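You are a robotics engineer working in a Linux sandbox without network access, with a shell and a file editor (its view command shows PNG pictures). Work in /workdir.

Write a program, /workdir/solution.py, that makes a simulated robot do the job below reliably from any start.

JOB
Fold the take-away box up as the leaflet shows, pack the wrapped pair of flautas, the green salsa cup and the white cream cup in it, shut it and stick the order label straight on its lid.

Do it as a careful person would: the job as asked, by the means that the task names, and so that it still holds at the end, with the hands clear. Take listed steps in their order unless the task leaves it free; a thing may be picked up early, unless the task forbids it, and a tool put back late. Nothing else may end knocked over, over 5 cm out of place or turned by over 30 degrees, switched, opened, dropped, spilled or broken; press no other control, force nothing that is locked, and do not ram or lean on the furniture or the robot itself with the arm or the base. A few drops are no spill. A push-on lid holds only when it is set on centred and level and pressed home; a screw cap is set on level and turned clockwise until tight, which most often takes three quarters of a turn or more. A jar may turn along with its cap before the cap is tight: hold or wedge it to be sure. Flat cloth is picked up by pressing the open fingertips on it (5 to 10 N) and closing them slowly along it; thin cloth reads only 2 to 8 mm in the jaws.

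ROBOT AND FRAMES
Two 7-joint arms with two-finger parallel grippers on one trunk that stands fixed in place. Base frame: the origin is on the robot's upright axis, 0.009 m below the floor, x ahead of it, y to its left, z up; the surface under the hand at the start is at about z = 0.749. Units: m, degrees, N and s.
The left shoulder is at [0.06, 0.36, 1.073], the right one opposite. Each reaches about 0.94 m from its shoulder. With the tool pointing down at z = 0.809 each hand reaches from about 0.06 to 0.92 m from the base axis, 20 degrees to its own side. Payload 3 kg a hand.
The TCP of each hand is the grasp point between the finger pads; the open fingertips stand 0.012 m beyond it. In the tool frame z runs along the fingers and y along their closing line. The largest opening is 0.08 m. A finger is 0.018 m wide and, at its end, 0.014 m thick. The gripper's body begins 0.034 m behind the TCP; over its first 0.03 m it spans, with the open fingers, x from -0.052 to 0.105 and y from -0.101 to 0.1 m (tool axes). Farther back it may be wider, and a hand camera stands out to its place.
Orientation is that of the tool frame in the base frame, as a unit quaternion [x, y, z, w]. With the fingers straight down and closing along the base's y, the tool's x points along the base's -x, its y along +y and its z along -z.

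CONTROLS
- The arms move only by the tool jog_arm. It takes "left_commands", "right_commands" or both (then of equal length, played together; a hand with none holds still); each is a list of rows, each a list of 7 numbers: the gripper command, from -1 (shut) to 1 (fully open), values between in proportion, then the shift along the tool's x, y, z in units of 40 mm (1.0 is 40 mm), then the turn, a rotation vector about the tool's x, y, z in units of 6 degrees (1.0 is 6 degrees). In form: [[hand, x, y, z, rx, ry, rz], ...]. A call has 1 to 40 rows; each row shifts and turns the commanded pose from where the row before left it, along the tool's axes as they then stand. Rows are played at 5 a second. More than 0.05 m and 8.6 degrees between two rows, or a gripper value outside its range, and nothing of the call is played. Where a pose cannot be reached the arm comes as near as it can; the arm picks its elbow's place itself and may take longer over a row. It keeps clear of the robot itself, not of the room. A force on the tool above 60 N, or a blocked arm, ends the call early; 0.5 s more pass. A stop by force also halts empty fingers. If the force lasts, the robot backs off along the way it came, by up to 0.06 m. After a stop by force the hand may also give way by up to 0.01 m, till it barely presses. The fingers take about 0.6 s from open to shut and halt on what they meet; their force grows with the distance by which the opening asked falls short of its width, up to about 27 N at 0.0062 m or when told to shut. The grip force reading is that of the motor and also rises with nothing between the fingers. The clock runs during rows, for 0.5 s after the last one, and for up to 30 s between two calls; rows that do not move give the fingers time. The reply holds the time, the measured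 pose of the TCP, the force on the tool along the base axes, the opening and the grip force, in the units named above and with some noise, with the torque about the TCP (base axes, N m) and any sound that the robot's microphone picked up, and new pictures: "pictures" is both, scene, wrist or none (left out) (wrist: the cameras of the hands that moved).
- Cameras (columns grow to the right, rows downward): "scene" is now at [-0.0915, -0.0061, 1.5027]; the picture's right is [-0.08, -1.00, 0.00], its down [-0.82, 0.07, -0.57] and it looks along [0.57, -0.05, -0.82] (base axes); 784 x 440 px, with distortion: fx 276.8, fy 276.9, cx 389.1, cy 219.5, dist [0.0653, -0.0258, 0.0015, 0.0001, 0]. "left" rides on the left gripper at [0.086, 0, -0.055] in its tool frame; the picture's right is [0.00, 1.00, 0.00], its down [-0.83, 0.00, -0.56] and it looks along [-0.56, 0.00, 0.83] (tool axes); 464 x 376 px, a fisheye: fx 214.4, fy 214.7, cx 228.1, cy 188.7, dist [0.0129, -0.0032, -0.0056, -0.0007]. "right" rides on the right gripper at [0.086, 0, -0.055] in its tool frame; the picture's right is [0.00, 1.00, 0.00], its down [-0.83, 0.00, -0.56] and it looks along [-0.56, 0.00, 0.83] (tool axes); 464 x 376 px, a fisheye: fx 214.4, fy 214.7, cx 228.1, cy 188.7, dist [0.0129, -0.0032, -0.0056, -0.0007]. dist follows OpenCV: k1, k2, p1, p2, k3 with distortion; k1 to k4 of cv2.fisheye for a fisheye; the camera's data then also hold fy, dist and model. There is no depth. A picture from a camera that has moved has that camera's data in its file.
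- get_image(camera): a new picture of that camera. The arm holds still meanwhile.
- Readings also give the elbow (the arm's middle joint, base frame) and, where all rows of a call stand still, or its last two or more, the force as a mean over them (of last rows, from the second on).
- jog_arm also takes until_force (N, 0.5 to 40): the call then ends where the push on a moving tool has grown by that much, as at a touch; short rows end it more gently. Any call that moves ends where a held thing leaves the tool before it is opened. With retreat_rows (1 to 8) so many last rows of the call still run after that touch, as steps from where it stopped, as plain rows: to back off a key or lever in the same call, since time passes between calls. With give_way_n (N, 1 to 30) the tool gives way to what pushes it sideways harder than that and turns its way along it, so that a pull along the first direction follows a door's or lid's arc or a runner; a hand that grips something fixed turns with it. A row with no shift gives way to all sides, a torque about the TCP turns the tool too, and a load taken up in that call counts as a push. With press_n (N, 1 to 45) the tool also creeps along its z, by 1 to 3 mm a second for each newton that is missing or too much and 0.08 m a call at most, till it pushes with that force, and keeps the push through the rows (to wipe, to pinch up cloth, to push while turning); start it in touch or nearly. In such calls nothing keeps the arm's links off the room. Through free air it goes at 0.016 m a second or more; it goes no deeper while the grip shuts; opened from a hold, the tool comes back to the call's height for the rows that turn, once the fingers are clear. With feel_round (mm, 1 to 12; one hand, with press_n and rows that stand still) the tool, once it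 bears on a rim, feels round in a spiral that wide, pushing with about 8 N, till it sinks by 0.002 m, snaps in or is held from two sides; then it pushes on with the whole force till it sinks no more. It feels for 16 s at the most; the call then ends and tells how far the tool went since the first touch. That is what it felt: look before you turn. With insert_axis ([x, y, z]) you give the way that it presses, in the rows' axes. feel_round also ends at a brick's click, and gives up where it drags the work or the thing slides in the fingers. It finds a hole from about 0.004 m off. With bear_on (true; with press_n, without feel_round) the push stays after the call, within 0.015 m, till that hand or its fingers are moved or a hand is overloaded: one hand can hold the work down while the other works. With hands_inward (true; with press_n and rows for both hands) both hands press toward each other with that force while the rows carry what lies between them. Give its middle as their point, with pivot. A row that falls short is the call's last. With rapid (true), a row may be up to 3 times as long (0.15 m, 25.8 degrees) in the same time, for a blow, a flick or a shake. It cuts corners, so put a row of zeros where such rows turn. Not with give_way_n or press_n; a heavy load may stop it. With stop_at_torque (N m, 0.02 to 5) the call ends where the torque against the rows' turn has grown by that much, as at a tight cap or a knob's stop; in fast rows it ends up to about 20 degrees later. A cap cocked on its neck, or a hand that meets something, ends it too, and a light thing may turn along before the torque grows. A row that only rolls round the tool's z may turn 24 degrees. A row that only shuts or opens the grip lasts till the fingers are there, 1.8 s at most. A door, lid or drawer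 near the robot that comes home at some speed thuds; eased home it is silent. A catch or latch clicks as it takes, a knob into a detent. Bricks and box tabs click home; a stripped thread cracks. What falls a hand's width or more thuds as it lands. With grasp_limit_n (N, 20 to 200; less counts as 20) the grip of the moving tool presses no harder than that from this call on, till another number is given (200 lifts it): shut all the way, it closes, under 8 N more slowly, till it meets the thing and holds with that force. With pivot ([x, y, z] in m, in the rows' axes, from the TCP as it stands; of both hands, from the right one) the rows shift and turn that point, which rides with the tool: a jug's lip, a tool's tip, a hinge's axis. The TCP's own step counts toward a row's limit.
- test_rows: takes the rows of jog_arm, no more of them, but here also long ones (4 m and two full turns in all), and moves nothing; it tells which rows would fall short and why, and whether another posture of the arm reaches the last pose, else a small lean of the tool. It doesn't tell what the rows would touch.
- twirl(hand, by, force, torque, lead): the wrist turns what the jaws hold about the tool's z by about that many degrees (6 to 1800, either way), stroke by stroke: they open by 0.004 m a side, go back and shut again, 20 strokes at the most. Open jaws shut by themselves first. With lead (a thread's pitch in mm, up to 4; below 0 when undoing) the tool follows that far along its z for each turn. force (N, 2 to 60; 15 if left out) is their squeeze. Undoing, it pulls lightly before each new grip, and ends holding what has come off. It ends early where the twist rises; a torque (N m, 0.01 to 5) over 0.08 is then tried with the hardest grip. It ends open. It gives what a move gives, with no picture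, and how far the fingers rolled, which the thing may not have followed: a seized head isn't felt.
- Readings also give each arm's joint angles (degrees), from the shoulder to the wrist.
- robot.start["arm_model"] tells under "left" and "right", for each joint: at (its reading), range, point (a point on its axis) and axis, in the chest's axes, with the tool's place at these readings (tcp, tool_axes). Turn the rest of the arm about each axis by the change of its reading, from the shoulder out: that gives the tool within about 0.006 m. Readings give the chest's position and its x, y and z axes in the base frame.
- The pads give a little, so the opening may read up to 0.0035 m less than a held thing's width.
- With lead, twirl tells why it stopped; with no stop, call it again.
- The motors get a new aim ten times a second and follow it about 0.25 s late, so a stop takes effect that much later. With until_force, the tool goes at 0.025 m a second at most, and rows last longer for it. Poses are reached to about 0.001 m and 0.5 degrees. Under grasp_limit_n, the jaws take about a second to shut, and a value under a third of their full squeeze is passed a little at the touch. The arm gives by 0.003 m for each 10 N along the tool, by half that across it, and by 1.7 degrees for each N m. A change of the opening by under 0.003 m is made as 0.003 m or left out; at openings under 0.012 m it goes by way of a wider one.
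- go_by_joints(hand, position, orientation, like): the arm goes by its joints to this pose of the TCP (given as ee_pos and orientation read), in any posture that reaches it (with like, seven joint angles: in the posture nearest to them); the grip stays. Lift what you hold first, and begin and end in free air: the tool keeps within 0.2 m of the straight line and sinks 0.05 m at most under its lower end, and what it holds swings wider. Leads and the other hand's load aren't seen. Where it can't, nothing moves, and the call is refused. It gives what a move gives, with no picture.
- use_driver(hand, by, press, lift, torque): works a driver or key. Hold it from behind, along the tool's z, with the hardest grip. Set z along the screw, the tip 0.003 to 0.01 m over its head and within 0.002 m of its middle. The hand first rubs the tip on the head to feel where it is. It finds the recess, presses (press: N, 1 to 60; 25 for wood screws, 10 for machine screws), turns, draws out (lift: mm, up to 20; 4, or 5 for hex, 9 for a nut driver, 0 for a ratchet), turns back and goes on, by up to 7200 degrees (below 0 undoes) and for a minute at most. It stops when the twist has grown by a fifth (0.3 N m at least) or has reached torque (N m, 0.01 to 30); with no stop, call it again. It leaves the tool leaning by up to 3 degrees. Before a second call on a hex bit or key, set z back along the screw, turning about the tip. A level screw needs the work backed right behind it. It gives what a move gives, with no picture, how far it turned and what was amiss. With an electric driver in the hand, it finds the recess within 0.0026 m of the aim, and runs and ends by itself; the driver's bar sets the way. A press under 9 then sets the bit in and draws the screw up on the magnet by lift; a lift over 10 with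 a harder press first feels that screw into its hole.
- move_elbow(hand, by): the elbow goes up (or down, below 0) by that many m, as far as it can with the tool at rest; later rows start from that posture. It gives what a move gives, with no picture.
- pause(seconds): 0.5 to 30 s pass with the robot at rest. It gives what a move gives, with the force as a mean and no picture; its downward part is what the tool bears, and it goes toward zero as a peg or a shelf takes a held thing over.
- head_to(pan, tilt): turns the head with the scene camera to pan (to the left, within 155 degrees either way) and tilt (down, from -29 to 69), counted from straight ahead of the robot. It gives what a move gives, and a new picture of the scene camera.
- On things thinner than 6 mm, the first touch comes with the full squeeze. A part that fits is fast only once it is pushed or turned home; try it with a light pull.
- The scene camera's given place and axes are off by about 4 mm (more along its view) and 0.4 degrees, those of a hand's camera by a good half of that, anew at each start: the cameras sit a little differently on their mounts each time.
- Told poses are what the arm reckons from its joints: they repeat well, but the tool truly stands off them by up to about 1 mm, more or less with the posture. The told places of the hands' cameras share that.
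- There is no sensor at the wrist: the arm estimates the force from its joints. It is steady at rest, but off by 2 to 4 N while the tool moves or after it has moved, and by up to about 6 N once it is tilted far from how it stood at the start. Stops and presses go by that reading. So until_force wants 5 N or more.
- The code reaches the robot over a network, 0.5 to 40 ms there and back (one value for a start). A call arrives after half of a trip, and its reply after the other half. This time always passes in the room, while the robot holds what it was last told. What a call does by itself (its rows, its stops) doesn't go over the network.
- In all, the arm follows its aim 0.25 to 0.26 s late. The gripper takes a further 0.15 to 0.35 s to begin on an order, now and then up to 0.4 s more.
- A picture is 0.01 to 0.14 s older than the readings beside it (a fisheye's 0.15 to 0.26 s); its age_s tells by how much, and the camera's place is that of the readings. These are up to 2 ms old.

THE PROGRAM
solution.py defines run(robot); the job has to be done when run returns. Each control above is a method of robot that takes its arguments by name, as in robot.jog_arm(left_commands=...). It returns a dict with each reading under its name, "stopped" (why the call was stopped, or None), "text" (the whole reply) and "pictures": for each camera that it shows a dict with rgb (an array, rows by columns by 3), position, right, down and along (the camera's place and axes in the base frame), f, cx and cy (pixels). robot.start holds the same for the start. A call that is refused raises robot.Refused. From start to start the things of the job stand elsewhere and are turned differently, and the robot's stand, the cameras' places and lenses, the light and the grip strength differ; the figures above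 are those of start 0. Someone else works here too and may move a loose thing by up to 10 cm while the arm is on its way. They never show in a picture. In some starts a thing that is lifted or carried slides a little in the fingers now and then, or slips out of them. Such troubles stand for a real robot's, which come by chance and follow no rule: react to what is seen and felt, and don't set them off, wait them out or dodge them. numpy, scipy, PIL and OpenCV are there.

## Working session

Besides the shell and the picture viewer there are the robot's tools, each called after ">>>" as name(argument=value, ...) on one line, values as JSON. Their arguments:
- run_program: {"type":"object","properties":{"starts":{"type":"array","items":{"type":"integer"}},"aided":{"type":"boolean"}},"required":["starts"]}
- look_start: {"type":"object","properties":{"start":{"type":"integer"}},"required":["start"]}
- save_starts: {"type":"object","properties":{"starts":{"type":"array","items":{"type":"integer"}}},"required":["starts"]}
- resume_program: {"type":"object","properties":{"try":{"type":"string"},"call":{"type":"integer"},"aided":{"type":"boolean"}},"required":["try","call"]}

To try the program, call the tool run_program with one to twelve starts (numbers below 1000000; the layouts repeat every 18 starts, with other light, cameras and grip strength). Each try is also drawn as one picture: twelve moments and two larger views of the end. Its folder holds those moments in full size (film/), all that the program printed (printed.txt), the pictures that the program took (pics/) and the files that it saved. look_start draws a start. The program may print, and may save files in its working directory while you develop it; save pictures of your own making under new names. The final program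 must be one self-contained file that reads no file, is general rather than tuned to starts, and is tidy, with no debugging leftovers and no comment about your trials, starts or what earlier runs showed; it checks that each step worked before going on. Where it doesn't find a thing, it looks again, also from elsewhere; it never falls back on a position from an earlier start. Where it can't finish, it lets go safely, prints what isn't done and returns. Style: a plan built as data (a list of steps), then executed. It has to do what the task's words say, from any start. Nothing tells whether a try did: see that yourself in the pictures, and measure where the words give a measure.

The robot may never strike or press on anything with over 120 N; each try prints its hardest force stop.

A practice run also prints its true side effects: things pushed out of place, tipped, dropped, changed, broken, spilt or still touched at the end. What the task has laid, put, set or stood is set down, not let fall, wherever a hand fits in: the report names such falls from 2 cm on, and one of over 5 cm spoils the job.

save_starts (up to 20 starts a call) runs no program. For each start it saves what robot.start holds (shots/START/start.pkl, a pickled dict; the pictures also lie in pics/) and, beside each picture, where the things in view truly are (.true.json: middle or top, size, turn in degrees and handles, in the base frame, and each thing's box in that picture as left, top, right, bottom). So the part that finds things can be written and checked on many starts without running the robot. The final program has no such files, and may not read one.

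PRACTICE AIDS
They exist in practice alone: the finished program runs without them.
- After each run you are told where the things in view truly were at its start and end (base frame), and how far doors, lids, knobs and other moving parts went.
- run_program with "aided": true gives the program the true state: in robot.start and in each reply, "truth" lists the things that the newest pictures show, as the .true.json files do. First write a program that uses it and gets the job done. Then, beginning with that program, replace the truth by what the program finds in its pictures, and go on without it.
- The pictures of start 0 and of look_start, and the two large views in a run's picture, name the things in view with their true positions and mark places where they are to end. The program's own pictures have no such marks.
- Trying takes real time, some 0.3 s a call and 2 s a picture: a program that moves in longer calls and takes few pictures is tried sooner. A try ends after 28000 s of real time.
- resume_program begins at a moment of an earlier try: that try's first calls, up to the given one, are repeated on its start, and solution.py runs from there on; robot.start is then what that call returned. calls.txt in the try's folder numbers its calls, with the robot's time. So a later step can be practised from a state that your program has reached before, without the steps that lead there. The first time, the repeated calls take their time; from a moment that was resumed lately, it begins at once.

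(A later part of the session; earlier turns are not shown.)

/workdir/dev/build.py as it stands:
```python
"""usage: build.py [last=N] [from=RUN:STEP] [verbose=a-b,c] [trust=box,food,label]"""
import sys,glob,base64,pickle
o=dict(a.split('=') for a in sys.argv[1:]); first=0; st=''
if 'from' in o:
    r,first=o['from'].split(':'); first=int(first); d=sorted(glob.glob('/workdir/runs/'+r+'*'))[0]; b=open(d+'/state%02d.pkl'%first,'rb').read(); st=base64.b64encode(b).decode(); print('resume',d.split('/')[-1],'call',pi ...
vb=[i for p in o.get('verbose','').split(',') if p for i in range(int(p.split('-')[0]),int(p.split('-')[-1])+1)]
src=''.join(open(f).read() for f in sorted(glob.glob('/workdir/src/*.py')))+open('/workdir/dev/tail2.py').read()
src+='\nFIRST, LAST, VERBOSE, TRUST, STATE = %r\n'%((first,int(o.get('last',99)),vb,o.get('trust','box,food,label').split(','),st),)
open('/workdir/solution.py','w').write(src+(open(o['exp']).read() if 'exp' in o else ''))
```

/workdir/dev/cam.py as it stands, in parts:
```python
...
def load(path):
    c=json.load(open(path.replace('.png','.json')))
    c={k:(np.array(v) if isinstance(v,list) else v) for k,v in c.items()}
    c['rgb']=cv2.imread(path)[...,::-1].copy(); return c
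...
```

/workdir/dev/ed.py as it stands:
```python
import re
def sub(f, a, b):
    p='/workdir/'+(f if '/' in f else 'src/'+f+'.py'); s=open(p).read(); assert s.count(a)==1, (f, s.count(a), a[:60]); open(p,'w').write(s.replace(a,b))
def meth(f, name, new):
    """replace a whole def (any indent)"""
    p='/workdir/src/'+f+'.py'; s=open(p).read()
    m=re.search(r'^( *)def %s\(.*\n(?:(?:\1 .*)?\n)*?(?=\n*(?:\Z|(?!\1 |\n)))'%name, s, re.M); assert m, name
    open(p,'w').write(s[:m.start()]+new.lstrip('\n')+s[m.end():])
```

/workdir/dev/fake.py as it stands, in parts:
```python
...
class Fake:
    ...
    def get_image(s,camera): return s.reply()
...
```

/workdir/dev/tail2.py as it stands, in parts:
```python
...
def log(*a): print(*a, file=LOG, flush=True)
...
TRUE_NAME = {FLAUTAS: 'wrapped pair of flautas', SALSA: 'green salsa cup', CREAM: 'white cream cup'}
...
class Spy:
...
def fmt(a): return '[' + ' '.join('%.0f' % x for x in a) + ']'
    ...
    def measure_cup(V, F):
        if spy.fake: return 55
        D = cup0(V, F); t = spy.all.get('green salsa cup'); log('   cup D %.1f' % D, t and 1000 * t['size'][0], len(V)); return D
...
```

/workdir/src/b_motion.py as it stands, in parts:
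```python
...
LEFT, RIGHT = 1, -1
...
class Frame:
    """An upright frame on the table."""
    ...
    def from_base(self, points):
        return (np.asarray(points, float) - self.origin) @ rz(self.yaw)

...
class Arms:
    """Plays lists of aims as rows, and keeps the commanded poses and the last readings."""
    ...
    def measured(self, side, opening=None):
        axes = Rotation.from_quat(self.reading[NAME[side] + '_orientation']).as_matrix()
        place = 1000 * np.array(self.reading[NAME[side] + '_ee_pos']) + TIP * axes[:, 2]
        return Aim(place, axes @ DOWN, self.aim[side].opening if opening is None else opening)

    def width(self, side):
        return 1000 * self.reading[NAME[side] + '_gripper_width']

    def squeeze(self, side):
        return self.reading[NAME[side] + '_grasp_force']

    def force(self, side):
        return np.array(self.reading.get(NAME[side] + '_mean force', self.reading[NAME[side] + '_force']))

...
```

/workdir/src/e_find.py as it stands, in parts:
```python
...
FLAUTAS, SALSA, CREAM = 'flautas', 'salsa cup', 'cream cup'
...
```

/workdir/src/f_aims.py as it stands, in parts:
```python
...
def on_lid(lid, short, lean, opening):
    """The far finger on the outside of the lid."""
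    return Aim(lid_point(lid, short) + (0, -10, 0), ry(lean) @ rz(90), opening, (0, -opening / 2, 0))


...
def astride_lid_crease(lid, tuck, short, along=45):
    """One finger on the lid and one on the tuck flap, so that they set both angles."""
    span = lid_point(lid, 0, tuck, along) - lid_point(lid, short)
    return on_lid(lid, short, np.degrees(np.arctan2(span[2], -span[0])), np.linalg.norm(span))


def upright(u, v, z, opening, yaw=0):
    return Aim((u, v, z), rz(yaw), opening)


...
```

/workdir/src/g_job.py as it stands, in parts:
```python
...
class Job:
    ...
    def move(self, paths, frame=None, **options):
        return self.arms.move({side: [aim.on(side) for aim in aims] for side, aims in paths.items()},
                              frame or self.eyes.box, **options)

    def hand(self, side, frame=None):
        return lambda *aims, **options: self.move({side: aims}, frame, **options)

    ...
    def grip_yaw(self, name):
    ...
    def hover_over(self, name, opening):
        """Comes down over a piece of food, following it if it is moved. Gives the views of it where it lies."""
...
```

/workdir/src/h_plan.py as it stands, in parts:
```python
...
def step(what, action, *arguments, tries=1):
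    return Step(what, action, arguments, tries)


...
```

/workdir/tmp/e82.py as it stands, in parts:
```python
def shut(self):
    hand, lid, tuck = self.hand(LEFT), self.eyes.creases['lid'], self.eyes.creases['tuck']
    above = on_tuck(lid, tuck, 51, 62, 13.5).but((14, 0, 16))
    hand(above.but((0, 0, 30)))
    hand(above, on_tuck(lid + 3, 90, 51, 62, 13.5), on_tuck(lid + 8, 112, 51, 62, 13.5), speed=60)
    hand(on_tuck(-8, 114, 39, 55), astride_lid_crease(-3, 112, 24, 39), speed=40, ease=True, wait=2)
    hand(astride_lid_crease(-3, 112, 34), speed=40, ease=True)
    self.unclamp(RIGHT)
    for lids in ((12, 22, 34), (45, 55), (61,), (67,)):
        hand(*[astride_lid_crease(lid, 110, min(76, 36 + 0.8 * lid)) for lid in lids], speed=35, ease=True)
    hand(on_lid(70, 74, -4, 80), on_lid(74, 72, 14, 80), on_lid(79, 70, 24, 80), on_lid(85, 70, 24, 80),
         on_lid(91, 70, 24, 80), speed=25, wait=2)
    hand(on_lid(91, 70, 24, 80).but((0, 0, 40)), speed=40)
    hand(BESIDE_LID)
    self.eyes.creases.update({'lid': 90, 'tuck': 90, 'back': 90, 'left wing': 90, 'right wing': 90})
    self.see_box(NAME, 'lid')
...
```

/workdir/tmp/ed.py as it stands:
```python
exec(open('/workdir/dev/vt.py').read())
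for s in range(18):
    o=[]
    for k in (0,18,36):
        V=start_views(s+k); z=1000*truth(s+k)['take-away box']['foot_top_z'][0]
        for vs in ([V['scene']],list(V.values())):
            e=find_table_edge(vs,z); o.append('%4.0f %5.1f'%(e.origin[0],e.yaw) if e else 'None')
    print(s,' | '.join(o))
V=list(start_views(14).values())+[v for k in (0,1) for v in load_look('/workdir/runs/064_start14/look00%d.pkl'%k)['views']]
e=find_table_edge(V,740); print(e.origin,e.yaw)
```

>>> resume_program(try="076_start4", call=288, aided=true)

```text
start 4: the program ran to its end; ended at 469 s after 27 calls; force stops 1, the hardest at 63 N; side effects: order box lid is still touched; picture: runs/082_start4/film.png
truly, at the start (base frame, m): take-away box middle [0.425, -0.015, 0.746], turned -76.0 degrees; wrapped pair of flautas middle [0.558, 0.384, 0.766], turned -82.0 degrees; take-away box inside top [0.429, -0.014, 0.747], turned -76.0 degrees; green salsa cup middle [0.46, 0.411, 0.765], turned -82.0 degrees; white cream cup middle [0.47, 0.332, 0.765], turned -82.0 degrees; order label middle [0.485, -0.372, 0.819], turned -89.0 degrees; pink prep board middle [0.504, 0.377, 0.748], turned -82.0 degrees; striped tortilla cloth middle [0.73, 0.521, 0.762], its own corners [[0.833, 0.476, 0.748], [0.788, 0.56, 0.751], [0.68, 0.497, 0.752], [0.767, 0.514, 0.767]], 19% lying open; take-away box right lid wing middle [0.632, -0.078, 0.746], turned to 0.0 degrees (shut 90.0, open 0.0); take-away box right back ear middle [0.544, -0.112, 0.746], turned to 0.0 degrees (shut 90.0, open 0.0); box leaflet middle [0.891, -0.002, 0.877], turned -90.0 degrees; label feeder middle [0.511, -0.372, 0.782], turned -89.0 degrees; take-away box left inner wall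 middle [0.377, 0.178, 0.746], turned to 0.0 degrees (shut 90.0, open 0.0); take-away box right inner wall middle [0.473, -0.209, 0.746], turned to 0.0 degrees (shut 90.0, open 0.0); take-away box right wall top middle [0.465, -0.175, 0.746], turned to 0.0 degrees (shut 90.0, open 0.0); take-away box right outer wall middle [0.456, -0.141, 0.746], turned to 0.0 degrees (shut 90.0, open 0.0)
truly, at the end (base frame, m): take-away box middle [0.457, 0.119, 0.746], turned -91.0 degrees; green salsa cup middle [0.43, 0.059, 0.76], turned -28.0 degrees; white cream cup middle [0.43, 0.14, 0.76], turned -54.0 degrees; order label middle [0.485, -0.372, 0.819], turned -89.0 degrees; take-away box lid middle [0.463, 0.119, 0.835], turned to 63.5 degrees (shut 90.0, open 0.0); take-away box tuck flap middle [0.389, 0.12, 0.841], turned to 69.7 degrees (shut 90.0, open 0.0); take-away box left lid wing middle [0.453, 0.206, 0.814], turned to 88.4 degrees (shut 90.0, open 0.0); take-away box front wall middle [0.395, 0.119, 0.777], turned to 89.3 degrees (shut 90.0, open 0.0); take-away box left wall top middle [0.458, 0.214, 0.809], turned to 90.6 degrees (shut 90.0, open 0.0); take-away box right lid wing middle [0.451, 0.031, 0.814], turned to 88.4 degrees (shut 90.0, open 0.0); take-away box back wall middle [0.518, 0.118, 0.777], turned to 90.9 degrees (shut 90.0, open 0.0); take-away box left inner wall middle [0.458, 0.21, 0.778], turned to 88.7 degrees (shut 90.0, open 0.0); take-away box right wall top middle [0.455, 0.023, 0.809], turned to 88.0 degrees (shut 90.0, open 0.0); take-away box left outer wall middle [0.458, 0.217, 0.777], turned to 89.6 degrees (shut 90.0, open 0.0); take-away box right outer wall middle [0.455, 0.02, 0.777], turned to 89.6 degrees (shut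 90.0, open 0.0); pink prep board middle [0.504, 0.377, 0.748], turned -82.0 degrees
truly, parts that move: take-away box right lid wing turns from 90 (shut) to 0 (open) degrees: 0 at the start, -0.9 to 146.3 on the way, 88.4 at the end; take-away box right back ear turns from 90 (shut) to 0 (open) degrees: 0 at the start, -0.1 to 131.5 on the way, 89.6 at the end; take-away box left inner wall turns from 90 (shut) to 0 (open) degrees: 0 at the start, 0 to 113.2 on the way, 88.7 at the end; take-away box right inner wall turns from 90 (shut) to 0 (open) degrees: 0 at the start, 0 to 110.9 on the way, 92.9 at the end; take-away box right wall top turns from 90 (shut) to 0 (open) degrees: 0 at the start, 0 to 99.1 on the way, 88 at the end; take-away box right outer wall turns from 90 (shut) to 0 (open) degrees: 0 at the start, 0 to 91 on the way, 89.6 at the end; take-away box left back ear turns from 90 (shut) to 0 (open) degrees: 0 at the start, 0 to 142.6 on the way, 89.6 at the end; take-away box left lid wing turns from 90 (shut) to 0 (open) degrees: 0 at the start, -5.5 to 145.2 on the way, 88.4 at the end
Trying to shut the lid: stopped in row 12 (left hand): the force on the tool passed its limit at 63 N (the readings are from after the stop); the commanded pose is now the measured one
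```

```bash
cd /workdir && cat > dev/last.sh <<'P'
# compact log of the newest run
sed -E 's/(flaut|salsa|cream)\[[^]]*\] y[-0-9]+ t[0-9]+//g' $(ls -d /workdir/runs/* | tail -1)/log.txt | tr -s ' ' | cut -c1-${1:-170}
P
sh dev/last.sh
```

```text
== 31 shut the lid @288
 t449 L[97 10 257] w61.9 :: box[1 1 2] y0 t0 BW=91 L=-28 RIW=93 RLW=81 RWT=87 TF=70 
 t451 L[48 10 176] w61.9 :: box[1 1 2] y0 t0 BW=90 L=-21 LLW=80 RIW=93 RLW=81 RWT=87 TF=115 
 t454 L[68 10 160] w39.6 F[2 -0 6] :: box[1 1 2] y0 t0 BW=91 L=-5 LLW=80 RIW=93 RLW=81 RWT=87 TF=112 
 t455 L[68 10 150] w47.8 :: box[1 1 2] y0 t0 BW=91 L=-2 LLW=80 RIW=93 RLW=81 RWT=87 TF=114 
 t457 R[-37 -94 32] w26.4 :: box[1 1 2] y0 t0 BW=91 L=-2 LLW=80 RIW=93 RLW=81 RWT=86 TF=114 
 t458 R[-40 -94 92] w26.4 :: box[1 1 2] y0 t0 BW=91 L=-2 LLW=80 RIW=93 RLW=81 RWT=86 TF=114 
 t459 R[-20 -205 170] w79.7 :: box[1 1 2] y0 t0 BW=91 LLW=80 RLW=81 RWT=86 TF=114 
 t462 L[32 10 112] w66.2 :: box[3 1 2] y0 t0 BW=91 L=33 LLW=86 RLW=86 RWT=88 TF=109 
 t463 L[27 10 90] w74.4 F[-0 0 8] :: box[6 1 2] y0 t0 BW=90 L=58 LLW=88 RLW=88 RWT=88 TF=104 
 t464 L[25 10 87] d[1 1 2] w74.6 g2 F[1 2 12] :: box[8 1 2] y0 t0 BW=91 L=61 LLW=88 RLW=88 TF=103 
 t465 L[22 10 82] d[1 0 6] w75.8 g6 F[1 2 20] :: box[7 1 2] y0 t0 BW=91 L=61 LLW=88 RLW=88 TF=105 
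 t468 L[12 10 65] d[14 1 22] w79.4 stopped in row 12 (left hand): the force on the tool passed its limit at 63 N (the readings are from after the stop); the commanded pos
TROUBLE stopped in row 12 (left hand): the force on the tool passed its limit at 63 N (the readings are from after the stop); the commanded pose is now the measured one
 look 0 left right box[9 2 2] y-1 t0 BW=91 L=64 LLW=88 RLW=88 RWT=88 TF=70 
GAVE UP
```

```bash
cd /workdir && python - <<'P'
exec(open('dev/ed.py').read())
sub('tmp/e82.py','''    for lids in ((12, 22, 34), (45, 55), (61,), (67,)):
        hand(*[astride_lid_crease(lid, 110, min(76, 36 + 0.8 * lid)) for lid in lids], speed=35, ease=True)
    hand(on_lid(70, 74, -4, 80),''','''    for poses in (((12, 106, 48), (22, 106, 58), (34, 106, 70), (42, 106, 76)), ((48, 113, 76), (54, 118, 75)), ((60, 118, 74),), ((65, 118, 74),)):
        hand(*[astride_lid_crease(*pose) for pose in poses], speed=35, ease=True)
    hand(on_lid(70, 74, -4, 80),''')
P
python dev/build.py exp=tmp/e82.py from=076_start4:31 verbose=31 last=32 trust=
```

```text
resume 076_start4 call 288
```

>>> resume_program(try="076_start4", call=288, aided=true)

```text
start 4: the program ran to its end; ended at 501 s after 59 calls; force stops 0; side effects: none; picture: runs/083_start4/film.png
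truly, at the start (base frame, m): take-away box middle [0.425, -0.015, 0.746], turned -76.0 degrees; wrapped pair of flautas middle [0.558, 0.384, 0.766], turned -82.0 degrees; take-away box inside top [0.429, -0.014, 0.747], turned -76.0 degrees; green salsa cup middle [0.46, 0.411, 0.765], turned -82.0 degrees; white cream cup middle [0.47, 0.332, 0.765], turned -82.0 degrees; order label middle [0.485, -0.372, 0.819], turned -89.0 degrees; pink prep board middle [0.504, 0.377, 0.748], turned -82.0 degrees; striped tortilla cloth middle [0.73, 0.521, 0.762], its own corners [[0.833, 0.476, 0.748], [0.788, 0.56, 0.751], [0.68, 0.497, 0.752], [0.767, 0.514, 0.767]], 19% lying open; take-away box right lid wing middle [0.632, -0.078, 0.746], turned to 0.0 degrees (shut 90.0, open 0.0); take-away box right back ear middle [0.544, -0.112, 0.746], turned to 0.0 degrees (shut 90.0, open 0.0); box leaflet middle [0.891, -0.002, 0.877], turned -90.0 degrees; label feeder middle [0.511, -0.372, 0.782], turned -89.0 degrees; take-away box left inner wall middle [0.377, 0.178, 0.746], turned to 0.0 degrees (shut 90.0, open 0.0); take-away box right inner wall middle [0.473, -0.209, 0.746], turned to 0.0 degrees (shut 90.0, open 0.0); take-away box right wall top middle [0.465, -0.175, 0.746], turned to 0.0 degrees (shut 90.0, open 0.0); take-away box right outer wall middle [0.456, -0.141, 0.746], turned to 0.0 degrees (shut 90.0, open 0.0)
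truly, at the end (base frame, m): order label middle [0.485, -0.372, 0.819], turned -89.0 degrees; take-away box lid middle [0.448, 0.119, 0.806], turned to 91.5 degrees (shut 90.0, open 0.0); take-away box front wall middle [0.386, 0.12, 0.777], turned to 89.6 degrees (shut 90.0, open 0.0); take-away box left wall top middle [0.448, 0.215, 0.809], turned to 90.6 degrees (shut 90.0, open 0.0); take-away box left lid wing middle [0.449, 0.207, 0.783], turned to 89.0 degrees (shut 90.0, open 0.0); take-away box left inner wall middle [0.448, 0.211, 0.778], turned to 88.7 degrees (shut 90.0, open 0.0); take-away box left outer wall middle [0.448, 0.218, 0.777], turned to 89.6 degrees (shut 90.0, open 0.0); take-away box right wall top middle [0.447, 0.024, 0.809], turned to 88.1 degrees (shut 90.0, open 0.0); take-away box back wall middle [0.509, 0.119, 0.777], turned to 90.7 degrees (shut 90.0, open 0.0); take-away box right lid wing middle [0.448, 0.032, 0.783], turned to 89.1 degrees (shut 90.0, open 0.0); take-away box right inner wall middle [0.447, 0.028, 0.778], turned to 91.3 degrees (shut 90.0, open 0.0); take-away box right outer wall middle [0.447, 0.021, 0.777], turned to 89.6 degrees (shut 90.0, open 0.0); pink prep board middle [0.504, 0.377, 0.748], turned -82.0 degrees; label feeder middle [0.511, -0.372, 0.782], turned -89.0 degrees
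truly, parts that move: take-away box right lid wing turns from 90 (shut) to 0 (open) degrees: 0 at the start, 0 to 89.1 on the way, 89.1 at the end; take-away box right back ear turns from 90 (shut) to 0 (open) degrees: 0 at the start, 0 to 0 on the way, 0 at the end; take-away box left inner wall turns from 90 (shut) to 0 (open) degrees: 0 at the start, 0 to 88.7 on the way, 88.7 at the end; take-away box right inner wall turns from 90 (shut) to 0 (open) degrees: 0 at the start, 0 to 93 on the way, 91.3 at the end; take-away box right wall top turns from 90 (shut) to 0 (open) degrees: 0 at the start, 0 to 88.1 on the way, 88.1 at the end; take-away box right outer wall turns from 90 (shut) to 0 (open) degrees: 0 at the start, 0 to 89.7 on the way, 89.6 at the end; take-away box right front ear turns from 90 (shut) to 0 (open) degrees: 89.6 at the start, 89.5 to 89.6 on the way, 89.5 at the end; take-away box front wall turns from 90 (shut) to 0 (open) degrees: 89.7 at the start, 89.2 to 89.7 on the way, 89.6 at the end
```

```bash
cd /workdir && sh dev/last.sh | tail -n +9 | grep -v "^ t.*w[0-9.]* \(F.*\] \)\?$"
```

```text
 t462 L[34 10 97] d[1 -0 2] w79.2 F[-3 2 8] :: box[3 2 2] y0 t0 BW=90 L=42 LLW=88 RLW=88 RWT=88 TF=104 
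 t463 L[27 10 92] w69.8 :: box[4 2 2] y0 t0 BW=91 L=54 LLW=88 RLW=88 RWT=88 TF=116 
 t464 L[23 10 88] w70.1 g2 :: box[5 2 2] y-1 t0 BW=91 L=61 LLW=88 RLW=88 RWT=88 TF=114 
 t465 L[21 10 85] w69.8 g2 :: box[6 2 2] y-1 t0 BW=91 L=66 RWT=88 TF=112 
 t468 L[12 10 65] d[2 -0 4] w79.4 F[1 1 13] :: box[0 2 2] y0 t0 BW=91 L=91 RWT=88 
 t469 L[12 10 105] w79.9 :: box[-1 2 2] y0 t0 BW=91 L=91 RWT=88 
 t471 L[70 150 215] w79.9 :: box[-1 2 2] y0 t0 BW=91 L=91 RWT=88 
 look 0 left right box[-1 2 2] y0 t0 BW=91 L=91 RWT=88 
 box [447 119 -0] moved 2 err [-0.2 -0.2 -0.4] L 91/91
== 32 variants @319
VAR up label [0.4 0.3 6.4] 91.1/91.1 91.1/91.1
VAR up hinge [-2. 2.8 9.5] 91.3/90.5 91.2/90.6
VAR lean mid [-1.9 1.3 8.6] 91.5/90.7 91.5/90.7
VAR lean front [-3.5 2.1 8.6] 91.5/90.7 91.5/90.7
END box[1 0 2] y0 t0 BW=91 L=92 RWT=88 TF=88 
```

```bash
cd /workdir
for r in 074 075 077 078; do echo "## $r"; grep -v "^ t[0-9]" runs/$r*/log.txt | grep -v -E "look|err|^==" | cut -c1-150 | head -40; done; cat tmp/e78.py
```

```text
## 074
runs/074_start12/log.txt:== 0 survey the table @0
runs/074_start12/log.txt:   edge [399. -50. 734.] 3.0
runs/074_start12/log.txt:== 1 curve @12
runs/074_start12/log.txt:CURVE salsa cup 59.0 1:1.0/0.1 0:0.1/0.0 -1:-0.5/1.6 -2:-0.9/3.7 (lift 25.0 g3.9) -3:-1.0/4.8 -4:-1.2/6.7 -5:-1.6/8.0 -6:-1.8
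runs/074_start12/log.txt:CURVE cream cup 59.0 1:1.0/0.8 0:0.1/0.1 -1:-1.0/0.1 -2:-1.8/0.0 (lift -1.0 g0.1) -3:-2.8/0.3 -4:-3.9/0.0 -5:-5.0/0.0 -6:-5.8
runs/074_start12/log.txt:CURVE flautas 50.0 2:2.1/0.0 0:0.2/0.1 -2:-0.4/3.5 (lift 24.0 g3.5) -3:-0.8/6.8 -4:-1.2/8.9 -6:-1.5/14.0
runs/074_start12/log.txt:END box[-1 1 1] y-0 t0
runs/074_start13/log.txt:== 0 survey the table @0
runs/074_start13/log.txt:   edge [351.  -50.  741.9] 1.0
runs/074_start13/log.txt:== 1 curve @12
runs/074_start13/log.txt:CURVE salsa cup 52.0 1:0.9/0.1 0:0.1/0.1 -1:-1.0/0.6 -2:-2.9/2.9 (lift 27.1 g3.4) -3:-3.1/3.8 -4:-4.5/0.1 -5:-5.3/0.0 -6:-6.1
runs/074_start13/log.txt:CURVE cream cup 52.0 1:0.9/0.1 0:-0.2/0.1 -1:-1.0/0.6 -2:-1.8/0.1CRACK
runs/074_start13/log.txt:CURVE flautas 50.0 2:2.1/0.1 0:0.2/0.0 -2:-0.9/6.3 (lift 27.1 g6.4) -3:-1.1/8.5 -4:-1.4/11.9 -6:-1.7/16.5
runs/074_start13/log.txt:END box[0 0 4] y-0 t0
runs/074_start3/log.txt:== 0 survey the table @0
runs/074_start3/log.txt:   edge [258.  -50.  736.8] 6.5
runs/074_start3/log.txt:== 1 curve @12
runs/074_start3/log.txt:CURVE salsa cup 50.0 1:0.9/0.1 0:0.2/0.0 -1:-3.5/15.4 -2:-3.6/17.8 (lift 24.2 g17.6) -3:-1.5/5.2 -4:-2.1/6.7 -5:-2.7/9.2 -6:-3
runs/074_start3/log.txt:CURVE cream cup 50.0 1:0.9/0.0 0:0.0/0.2 -1:-0.4/1.1 -2:-1.2/3.4 (lift 25.2 g2.8) -3:-1.5/3.6 -4:-2.1/6.0 -5:-2.7/9.3 -6:-3.1/
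runs/074_start3/log.txt:CURVE flautas 50.0 2:2.1/0.0 0:0.0/0.4 -2:-0.8/2.7 (lift 24.2 g2.5) -3:-1.5/6.0 -4:-1.7/8.2 -6:-2.3/12.2
runs/074_start3/log.txt:END box[-0 0 1] y0 t0
## 075
   edge [258.  -50.  736.7] 6.5
CURVE {'name': 'green salsa cup', 'centre': [0.408, 0.286, 0.757], 'size': [0.05, 0.05, 0.026], 'yaw': 85.0, 'tilt': 0, 'foot_top_z': [0.745, 0.77]}
CURVE salsa cup 20 -1.0:-0.4/1.7 -1.5:-3.6/16.5 -2.0:-3.6/17.9 -3.0:-1.5/4.6 -4.5:-2.3/7.0
CURVE salsa cup 17 -1.0:-0.4/1.2 -1.5:-0.6/2.2 -2.0:-1.0/3.3 -3.0:-1.5/5.1 -4.5:-2.3/8.8
CURVE salsa cup 15 -1.0:-0.4/2.0 -1.5:-0.8/1.8 -2.0:-3.6/17.1 -3.0:-1.5/4.7 -4.5:-2.5/7.7
CURVE salsa cup 13 -1.0:-3.3/16.2 -1.5:-3.5/17.4 -2.0:-1.2/3.0 -3.0:-1.4/3.8 -4.5:-2.1/7.6
CURVE salsa cup 10 -1.0:-0.4/1.0 -1.5:-0.8/1.9 -2.0:-1.0/3.3 -3.0:-1.5/5.5 -4.5:-2.3/8.9
CURVE salsa cup 6 -1.0:-0.4/1.8 -1.5:-0.4/1.8 -2.0:-1.2/4.8 -3.0:-1.4/6.3 -4.5:-1.9/10.2
CURVE salsa cup 3 -1.0:-1.0/0.0 -1.5:-1.9/0.1 -2.0:-1.9/0.1 -3.0:-2.9/0.2 -4.5:-3.8/2.4
CURVE {'name': 'white cream cup', 'centre': [0.415, 0.367, 0.757], 'size': [0.05, 0.05, 0.026], 'yaw': 85.0, 'tilt': 0, 'foot_top_z': [0.745, 0.77]}
CURVE cream cup 20 -1.0:-0.4/1.0 -1.5:-0.8/1.8 -2.0:-1.7/0.0 -3.0:-2.7/0.0 -4.5:-3.6/2.5
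CURVE cream cup 17 -1.0:-0.6/0.0 -1.5:-1.5/0.1 -2.0:-1.5/0.1 -3.0:-2.7/0.0 -4.5:-3.5/2.7
CURVE cream cup 15 -1.0:-0.4/0.1 -1.5:-1.5/0.0 -2.0:-2.5/0.1 -3.0:-2.5/0.0 -4.5:-3.5/2.2
CURVE cream cup 13 -1.0:-0.4/0.0 -1.5:-1.5/0.0 -2.0:-2.5/0.1 -3.0:-2.5/0.0 -4.5:-3.5/2.7
CURVE cream cup 10 -1.0:-0.4/0.1 -1.5:-1.5/0.1 -2.0:-2.5/0.0 -3.0:-2.5/0.0 -4.5:-3.5/2.9
CURVE cream cup 6 -1.0:-1.4/0.1 -1.5:-1.4/0.1 -2.0:-2.3/0.0 -3.0:-2.9/1.4 -4.5:-3.5/3.2
CURVE cream cup 3 -1.0:-1.4/0.1 -1.5:-1.4/0.1 -2.0:-2.3/0.0 -3.0:-3.5/0.0 -4.5:-4.4/0.1
END box[0 -0 1] y0 t0
## 077
   edge [351.  -50.  742.1] 1.0
CURVE ['stopped', 'text', 'taken', 'truth', 'pictures'] taken
END box[0 0 4] y-0 t0
## 078
runs/078_start12/log.txt:== 0 survey the table @0
runs/078_start12/log.txt:   edge [396.  -50.  734.3] 3.0
runs/078_start12/log.txt:== 1 curve @12
runs/078_start12/log.txt:CURVE 1.1:-1.4/8>-1.4/8 0.9:-1.4/9>-1.4/9 0.9:-1.4/9>-1.4/10 1.1:-1.4/9>-1.4/9 1.1:-1.4/10>-1.4/9 1.1:-1.4/9>-1.4/9 1.1:-1.4/
runs/078_start12/log.txt:CURVE 1.3:-1.4/9>-1.4/9 1.3:-1.4/8>-1.4/9 1.1:-1.4/9>-1.4/9 1.1:-1.4/9>-1.4/9 1.3:-1.4/9>-1.4/9 1.3:-1.4/9>-1.4/9 1.3:-1.4/9>
runs/078_start12/log.txt:CURVE 1.5:-1.4/8>-1.4/8 1.5:-1.4/9>-1.4/10 1.7:-1.4/10>-1.4/9 1.5:-1.4/9>-1.4/8 1.5:-1.4/9>-1.4/9 1.5:-1.4/9>-1.4/9 1.5:-1.4/
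runs/078_start12/log.txt:CURVE twirl 12.4/0 None ['t: 126.3', 'fingers rolled: -6.0', 'strokes: 1']
runs/078_start12/log.txt:CURVE 12.4/0
runs/078_start12/log.txt:CURVE 12.4/0 0.0
runs/078_start12/log.txt:END box[-1 1 1] y-0 t0
runs/078_start13/log.txt:== 0 survey the table @0
runs/078_start13/log.txt:   edge [351.  -50.  741.9] 1.0
runs/078_start13/log.txt:== 1 curve @12
runs/078_start13/log.txt:CURVE twirl 2.0/0CRACK None ['t: 31.3', 'heard: crack', 'fingers rolled: -6.0', 'strokes: 1']
runs/078_start13/log.txt:CURVE 2.0/0
runs/078_start13/log.txt:CURVE 2.0/0 0.0
runs/078_start13/log.txt:CURVE fine -0.5 1.9s 0.1/0 0.1/0 0.0
runs/078_start13/log.txt:CURVE fine -0.9 1.9s -0.7/1 -0.7/0 10.0
runs/078_start13/log.txt:CURVE fine -1.2 2.1s -2.6/3 -2.6/3 10.0
runs/078_start13/log.txt:CURVE fine -1.5 2.1s -2.6/3 -2.6/3 11.0
runs/078_start13/log.txt:CURVE fine -1.8 2.1s -1.8/0CRACK -1.8/0 0.0
runs/078_start13/log.txt:END box[0 0 4] y-0 t0

def curve(job):
    A,E,R=job.arms,job.eyes,job.robot
    for name in (SALSA,CREAM):
        job.hover_over(name,80)
        t=R.all[TRUE_NAME[name]]; D=1000*t['size'][1]; spot=Frame(*E.food[name].origin[:2],1000*t['foot_top_z'][0],job.grip_yaw(name))
        go=lambda z,w,**k: Arms.move(A,{LEFT:[upright(0,0,z,w)]},spot,**k)
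        rd=lambda: '%.1f/%.0f%s'%(A.width(LEFT)-D,A.squeeze(LEFT),'CRACK' if 'crack' in A.reading['text'] else '')
        def lifted(): R.get_image(camera='left'); return 1000*R.all[TRUE_NAME[name]]['foot_top_z'][0]-spot.origin[2]
        go(15,D+14,speed=60)
        if name==SALSA and D>55:
            for n in (1,2,3):
                out=[]
                for k in range(8):
                    go(16.5,D+5+k,wait=2); t0=A.reading['t']; Arms.move(A,{LEFT:[upright(0,0,16.5-.7*(i+1),D-4.5) for i in range(n)]},spot); o='%.1f:'%(A.reading['t']-t0)+rd(); A.rest(.5); out.append(o+'>'+rd())
                log('CURVE',' '.join(out))
        elif name==CREAM and D<55:
            for d in (-.5,-.9,-1.2,-1.5,-1.8):
                go(15,D+4,wait=2); t0=A.reading['t']; go(15,D+d,wait=4); o='%.1fs '%(A.reading['t']-t0)+rd(); go(25,D+d,wait=2); log('CURVE fine',d,o,rd(),lifted()); go(15,D+d)
        else:
            A.take(R.twirl(hand='left',by=-6,force=5,lead=-1)); log('CURVE twirl',rd(),A.reading['stopped'],[l for l in A.reading['text'].split('\n') if not l.startswith(('left_','right_','chest','head'))]); A.rest(1); log('CURVE',rd())
            w=A.width(LEFT); A.aim[LEFT]=A.measured(LEFT,w); go(40,w,wait=3); log('CURVE',rd(),lifted()); go(15,w)
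        go(15,76,wait=3); go(80,76)
PLAN=[PLAN[0],step('curve',curve)]
```

```bash
cd /workdir && cat > tmp/e84.py <<'P'

def curve(job):
    A,E,R=job.arms,job.eyes,job.robot
    for name in (SALSA,CREAM):
        V=job.hover_over(name,80); Dm=E.measure_cup(V,E.food[name])
        t=R.all[TRUE_NAME[name]]; D=1000*t['size'][1]; spot=Frame(*E.food[name].origin[:2],1000*t['foot_top_z'][0],job.grip_yaw(name))
        go=lambda z,w,x=0,y=0,**k: Arms.move(A,{LEFT:[upright(x,y,z,w)]},spot,**k)
        rd=lambda: '%.1f/%.0f%s'%(A.width(LEFT)-D,A.squeeze(LEFT),'CRACK' if 'crack' in A.reading['text'] else '')
        def lifted():
            R.get_image(camera='left'); c=R.all[TRUE_NAME[name]]; return '%s t%d'%(fmt(spot.from_base(1000*np.array(c['centre']))-(0,0,500*t['size'][2])),c['tilt'])
        go(8,D+16,speed=60); go(-8,D+16,speed=10,until_force=6); z=spot.from_base(A.measured(LEFT).place)[2]
        log('CURVE',name,t['size'],'seen %.1f'%Dm,'touch %.1f'%z,A.force(LEFT),'food z %.1f'%(E.food[name].origin[2]-spot.origin[2]))
        for d in (-2.3,-2.8,-1.8,-3.3,-1.3,-3.8):
            go(z+1,D+8,wait=2); go(z+1,D+d,wait=4); o=rd(); go(z+8,D+d,speed=20); go(40,D+d,speed=100); o2=rd(); go(60,D+d,40,40,speed=150); go(40,D+d,speed=150); log('CURVE',d,o,o2,rd(),lifted()); go(10,D+d,speed=60); go(z+1,D+d,speed=20)
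        go(z+1,76,wait=3); go(80,76)
PLAN=[PLAN[0],step('curve',curve)]
P
python dev/build.py exp=tmp/e84.py trust=
```

```text
(no output)
```

>>> run_program(starts=[13,3], aided=true)

```text
start 13: the program ran to its end; ended at 154 s after 146 calls; force stops 0; side effects: none; picture: runs/084_start13/film.png
truly, at the start (base frame, m): take-away box middle [0.533, 0.114, 0.746], turned -134.0 degrees; wrapped pair of flautas middle [0.5, 0.517, 0.765], turned -22.0 degrees; take-away box inside top [0.536, 0.111, 0.748], turned -134.0 degrees; green salsa cup middle [0.428, 0.447, 0.765], turned -22.0 degrees; white cream cup middle [0.502, 0.417, 0.765], turned -22.0 degrees; order label middle [0.533, -0.37, 0.82], turned -63.0 degrees; take-away box right back ear middle [0.515, -0.038, 0.746], turned to 0.0 degrees (shut 90.0, open 0.0); take-away box right outer wall middle [0.443, 0.02, 0.746], turned to 0.0 degrees (shut 90.0, open 0.0); take-away box back wall middle [0.6, 0.05, 0.746], turned to -0.0 degrees (shut 90.0, open 0.0); take-away box right wall top middle [0.419, -0.006, 0.746], turned to 0.0 degrees (shut 90.0, open 0.0); take-away box right lid wing middle [0.591, -0.094, 0.746], turned to 0.0 degrees (shut 90.0, open 0.0); pink prep board middle [0.48, 0.468, 0.749], turned -22.0 degrees; take-away box right inner wall middle [0.396, -0.03, 0.746], turned to 0.0 degrees (shut 90.0, open 0.0); take-away box lid middle [0.666, -0.013, 0.746], turned to 0.0 degrees (shut 90.0, open 0.0); take-away box right front ear middle [0.382, 0.088, 0.746], turned to -0.0 degrees (shut 90.0, open 0.0); take-away box front wall middle [0.466, 0.178, 0.746], turned to 0.0 degrees (shut 90.0, open 0.0)
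truly, at the end (base frame, m): take-away box middle [0.533, 0.114, 0.746], turned -134.0 degrees; wrapped pair of flautas middle [0.499, 0.516, 0.765], turned -22.0 degrees; take-away box inside top [0.536, 0.111, 0.748], turned -134.0 degrees; green salsa cup middle [0.427, 0.447, 0.765], turned -19.0 degrees; white cream cup middle [0.505, 0.418, 0.765], turned -22.0 degrees; order label middle [0.533, -0.37, 0.82], turned -63.0 degrees; pink prep board middle [0.479, 0.466, 0.749], turned -22.0 degrees; take-away box right lid wing middle [0.591, -0.094, 0.746], turned to 0.0 degrees (shut 90.0, open 0.0); take-away box left front ear middle [0.551, 0.266, 0.746], turned to -0.0 degrees (shut 90.0, open 0.0); take-away box right back ear middle [0.515, -0.038, 0.746], turned to 0.0 degrees (shut 90.0, open 0.0); take-away box lid middle [0.666, -0.013, 0.746], turned to 0.0 degrees (shut 90.0, open 0.0); take-away box back wall middle [0.6, 0.05, 0.746], turned to -0.0 degrees (shut 90.0, open 0.0); take-away box tuck flap middle [0.73, -0.074, 0.746], turned to -0.0 degrees (shut 90.0, open 0.0); take-away box left inner wall middle [0.67, 0.258, 0.746], turned to 0.0 degrees (shut 90.0, open 0.0); take-away box right outer wall middle [0.443, 0.02, 0.746], turned to 0.0 degrees (shut 90.0, open 0.0); take-away box left wall top middle [0.646, 0.233, 0.746], turned to 0.0 degrees (shut 90.0, open 0.0)
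truly, parts that move: take-away box right back ear turns from 90 (shut) to 0 (open) degrees: 0 at the start, 0 to 0 on the way, 0 at the end; take-away box right outer wall turns from 90 (shut) to 0 (open) degrees: 0 at the start, 0 to 0 on the way, 0 at the end; take-away box back wall turns from 90 (shut) to 0 (open) degrees: -0 at the start, -0 to -0 on the way, -0 at the end; take-away box right wall top turns from 90 (shut) to 0 (open) degrees: 0 at the start, 0 to 0 on the way, 0 at the end; take-away box right lid wing turns from 90 (shut) to 0 (open) degrees: 0 at the start, 0 to 0 on the way, 0 at the end; take-away box right inner wall turns from 90 (shut) to 0 (open) degrees: 0 at the start, 0 to 0 on the way, 0 at the end; take-away box lid turns from 90 (shut) to 0 (open) degrees: 0 at the start, 0 to 0 on the way, 0 at the end; take-away box right front ear turns from 90 (shut) to 0 (open) degrees: -0 at the start, -0 to -0 on the way, -0 at the end

start 3: the program ran to its end; ended at 157 s after 146 calls; force stops 0; side effects: none; picture: runs/084_start3/film.png
truly, at the start (base frame, m): take-away box middle [0.405, -0.004, 0.738], turned -112.0 degrees; wrapped pair of flautas middle [0.313, 0.335, 0.758], turned 85.0 degrees; take-away box inside top [0.408, -0.006, 0.74], turned -112.0 degrees; green salsa cup middle [0.408, 0.286, 0.757], turned 85.0 degrees; white cream cup middle [0.415, 0.367, 0.757], turned 85.0 degrees; order label middle [0.51, -0.446, 0.812], turned -47.0 degrees; take-away box tuck flap middle [0.657, -0.106, 0.738], turned to -0.0 degrees (shut 90.0, open 0.0); take-away box left inner wall middle [0.479, 0.181, 0.738], turned to 0.0 degrees (shut 90.0, open 0.0); take-away box left wall top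 middle [0.466, 0.149, 0.738], turned to 0.0 degrees (shut 90.0, open 0.0); pink prep board middle [0.37, 0.33, 0.741], turned 85.0 degrees; take-away box lid middle [0.576, -0.073, 0.738], turned to -0.0 degrees (shut 90.0, open 0.0); take-away box right lid wing middle [0.535, -0.176, 0.738], turned to 0.0 degrees (shut 90.0, open 0.0); take-away box left outer wall middle [0.453, 0.117, 0.738], turned to 0.0 degrees (shut 90.0, open 0.0); take-away box left front ear middle [0.365, 0.144, 0.738], turned to -0.0 degrees (shut 90.0, open 0.0); take-away box left back ear middle [0.535, 0.075, 0.738], turned to 0.0 degrees (shut 90.0, open 0.0); striped tortilla cloth middle [0.578, 0.501, 0.755], its own corners [[0.688, 0.477, 0.741], [0.628, 0.551, 0.743], [0.534, 0.468, 0.744], [0.616, 0.501, 0.759]], 19% lying open
truly, at the end (base frame, m): take-away box middle [0.405, -0.004, 0.738], turned -112.0 degrees; wrapped pair of flautas middle [0.313, 0.335, 0.758], turned 85.0 degrees; take-away box inside top [0.408, -0.006, 0.74], turned -112.0 degrees; green salsa cup middle [0.408, 0.286, 0.757], turned 85.0 degrees; white cream cup middle [0.416, 0.366, 0.757], turned 85.0 degrees; order label middle [0.51, -0.446, 0.812], turned -47.0 degrees; pink prep board middle [0.37, 0.33, 0.741], turned 85.0 degrees; take-away box right back ear middle [0.444, -0.152, 0.738], turned to 0.0 degrees (shut 90.0, open 0.0); take-away box right lid wing middle [0.535, -0.176, 0.738], turned to 0.0 degrees (shut 90.0, open 0.0); take-away box left inner wall middle [0.479, 0.181, 0.738], turned to 0.0 degrees (shut 90.0, open 0.0); take-away box right outer wall middle [0.356, -0.125, 0.738], turned to 0.0 degrees (shut 90.0, open 0.0); striped tortilla cloth middle [0.578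, 0.501, 0.755], its own corners [[0.688, 0.477, 0.741], [0.628, 0.551, 0.743], [0.534, 0.468, 0.744], [0.616, 0.501, 0.759]], 19% lying open; take-away box back wall middle [0.491, -0.039, 0.738], turned to -0.0 degrees (shut 90.0, open 0.0); take-away box right wall top middle [0.343, -0.157, 0.738], turned to 0.0 degrees (shut 90.0, open 0.0); take-away box lid middle [0.576, -0.073, 0.738], turned to -0.0 degrees (shut 90.0, open 0.0); take-away box right inner wall middle [0.33, -0.189, 0.738], turned to 0.0 degrees (shut 90.0, open 0.0)
truly, parts that move: take-away box tuck flap turns from 90 (shut) to 0 (open) degrees: -0 at the start, -0 to -0 on the way, -0 at the end; take-away box left inner wall turns from 90 (shut) to 0 (open) degrees: 0 at the start, 0 to 0 on the way, 0 at the end; take-away box left wall top turns from 90 (shut) to 0 (open) degrees: 0 at the start, 0 to 0 on the way, 0 at the end; take-away box lid turns from 90 (shut) to 0 (open) degrees: -0 at the start, -0 to -0 on the way, -0 at the end; take-away box right lid wing turns from 90 (shut) to 0 (open) degrees: 0 at the start, 0 to 0 on the way, 0 at the end; take-away box left outer wall turns from 90 (shut) to 0 (open) degrees: 0 at the start, 0 to 0 on the way, 0 at the end; take-away box left front ear turns from 90 (shut) to 0 (open) degrees: -0 at the start, -0 to -0 on the way, -0 at the end; take-away box left back ear turns from 90 (shut) to 0 (open) degrees: 0 at the start, 0 to 0 on the way, 0 at the end
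```

```bash
cd /workdir && grep -h -E "CURVE|TROUBLE|left the" runs/084*/log.txt | cut -c1-150; python - <<'P'
import json,glob
o=[]
for n in range(18):
    th={}
    for f in glob.glob(f'/workdir/shots/{n}/pics/*.true.json')+glob.glob(f'/workdir/shots/{n+18}/pics/*.true.json'):
        for t in json.load(open(f))['things']: th[t['name']]=t
    o.append('%d:%s'%(n,[round(1000*x) for x in th['green salsa cup']['size'][1:]]))
print(*o)
P
```

```text
CURVE salsa cup [0.052, 0.052, 0.024] seen 50.9 touch 0.7 [0.5 0.1 0.4] food z -2.3
CURVE -2.3 -2.0/0 -2.0/0 -2.0/0 [-1 -1 37] t0
CURVE -2.8 -3.1/0 -3.1/0 -3.1/0 [0 -0 37] t0
CURVE -1.8 -2.0/0 -2.0/0 -2.0/0 [-1 -1 37] t0
CURVE -3.3 -3.1/0 -3.1/0 -3.1/0 [-1 -1 37] t0
CURVE -1.3 -1.0/0 -1.0/0 -1.0/0 [-1 -1 1] t0
CURVE -3.8 -3.9/0 -3.9/0 -3.9/0 [-2 -1 36] t0
CURVE cream cup [0.052, 0.052, 0.024] seen 51.4 touch 0.8 [ 0.7 -1.2  2.5] food z -2.3
CURVE -2.3 -2.0/0 -2.0/0 -2.0/0 [2 3 34] t7
CURVE -2.8 -3.1/0 -3.1/0 -3.1/0 [1 0 38] t0
CURVE -1.8 -2.0/0 -2.0/0 -2.0/0 [1 0 38] t0
CURVE -3.3 -3.1/0 -3.1/0 -3.1/0 [2 1 38] t0
CURVE -1.3 -1.0/0 -1.0/0 -1.0/0 [2 -0 37] t0
CURVE -3.8 -3.9/0 -3.9/0 -3.9/0 [2 -0 39] t0
CURVE salsa cup [0.05, 0.05, 0.026] seen 49.9 touch -0.1 [-0.2  1.2  0.9] food z -0.4
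CURVE -2.3 -1.9/0 -1.9/0 -1.9/0 [-1 -1 35] t0
CURVE -2.8 -3.1/0 -3.1/0 -2.9/0 [-1 -1 35] t0
CURVE -1.8 -1.9/0 -1.9/0 -1.9/0 [-2 -0 36] t0
CURVE -3.3 -3.1/0 -3.1/0 -3.1/1 [-2 -0 36] t0
CURVE -1.3 -1.0/0 -1.0/0 -1.0/0 [-2 -0 36] t0
CURVE -3.8 -3.8/0 -3.8/0 -3.8/1 [-1 -2 38] t0
CURVE cream cup [0.05, 0.05, 0.026] seen 50.4 touch -0.1 [-2.1  0.5 -0.2] food z -0.4
CURVE -2.3 -1.9/0 -1.9/0 -1.9/0 [3 -1 36] t0
CURVE -2.8 -3.1/0 -3.1/0 -3.1/0 [2 -1 36] t0
CURVE -1.8 -1.9/0 -1.9/0 -1.9/0 [3 -1 36] t0
CURVE -3.3 -3.1/0 -3.1/0 -3.1/0 [3 -1 36] t0
CURVE -1.3 -1.0/0 -1.0/0 -1.0/0 [3 -1 36] t0
CURVE -3.8 -3.8/1 -3.8/0 -3.8/1 [4 -1 39] t0
0:[58, 25] 1:[54, 25] 2:[57, 24] 3:[50, 26] 4:[52, 25] 5:[53, 26] 6:[58, 24] 7:[51, 26] 8:[59, 24] 9:[57, 24] 10:[52, 23] 11:[53, 26] 12:[59, 26] 13:[52, 24] 14:[57, 25] 15:[54, 25] 16:[57, 27] 17:[54, 25]
```

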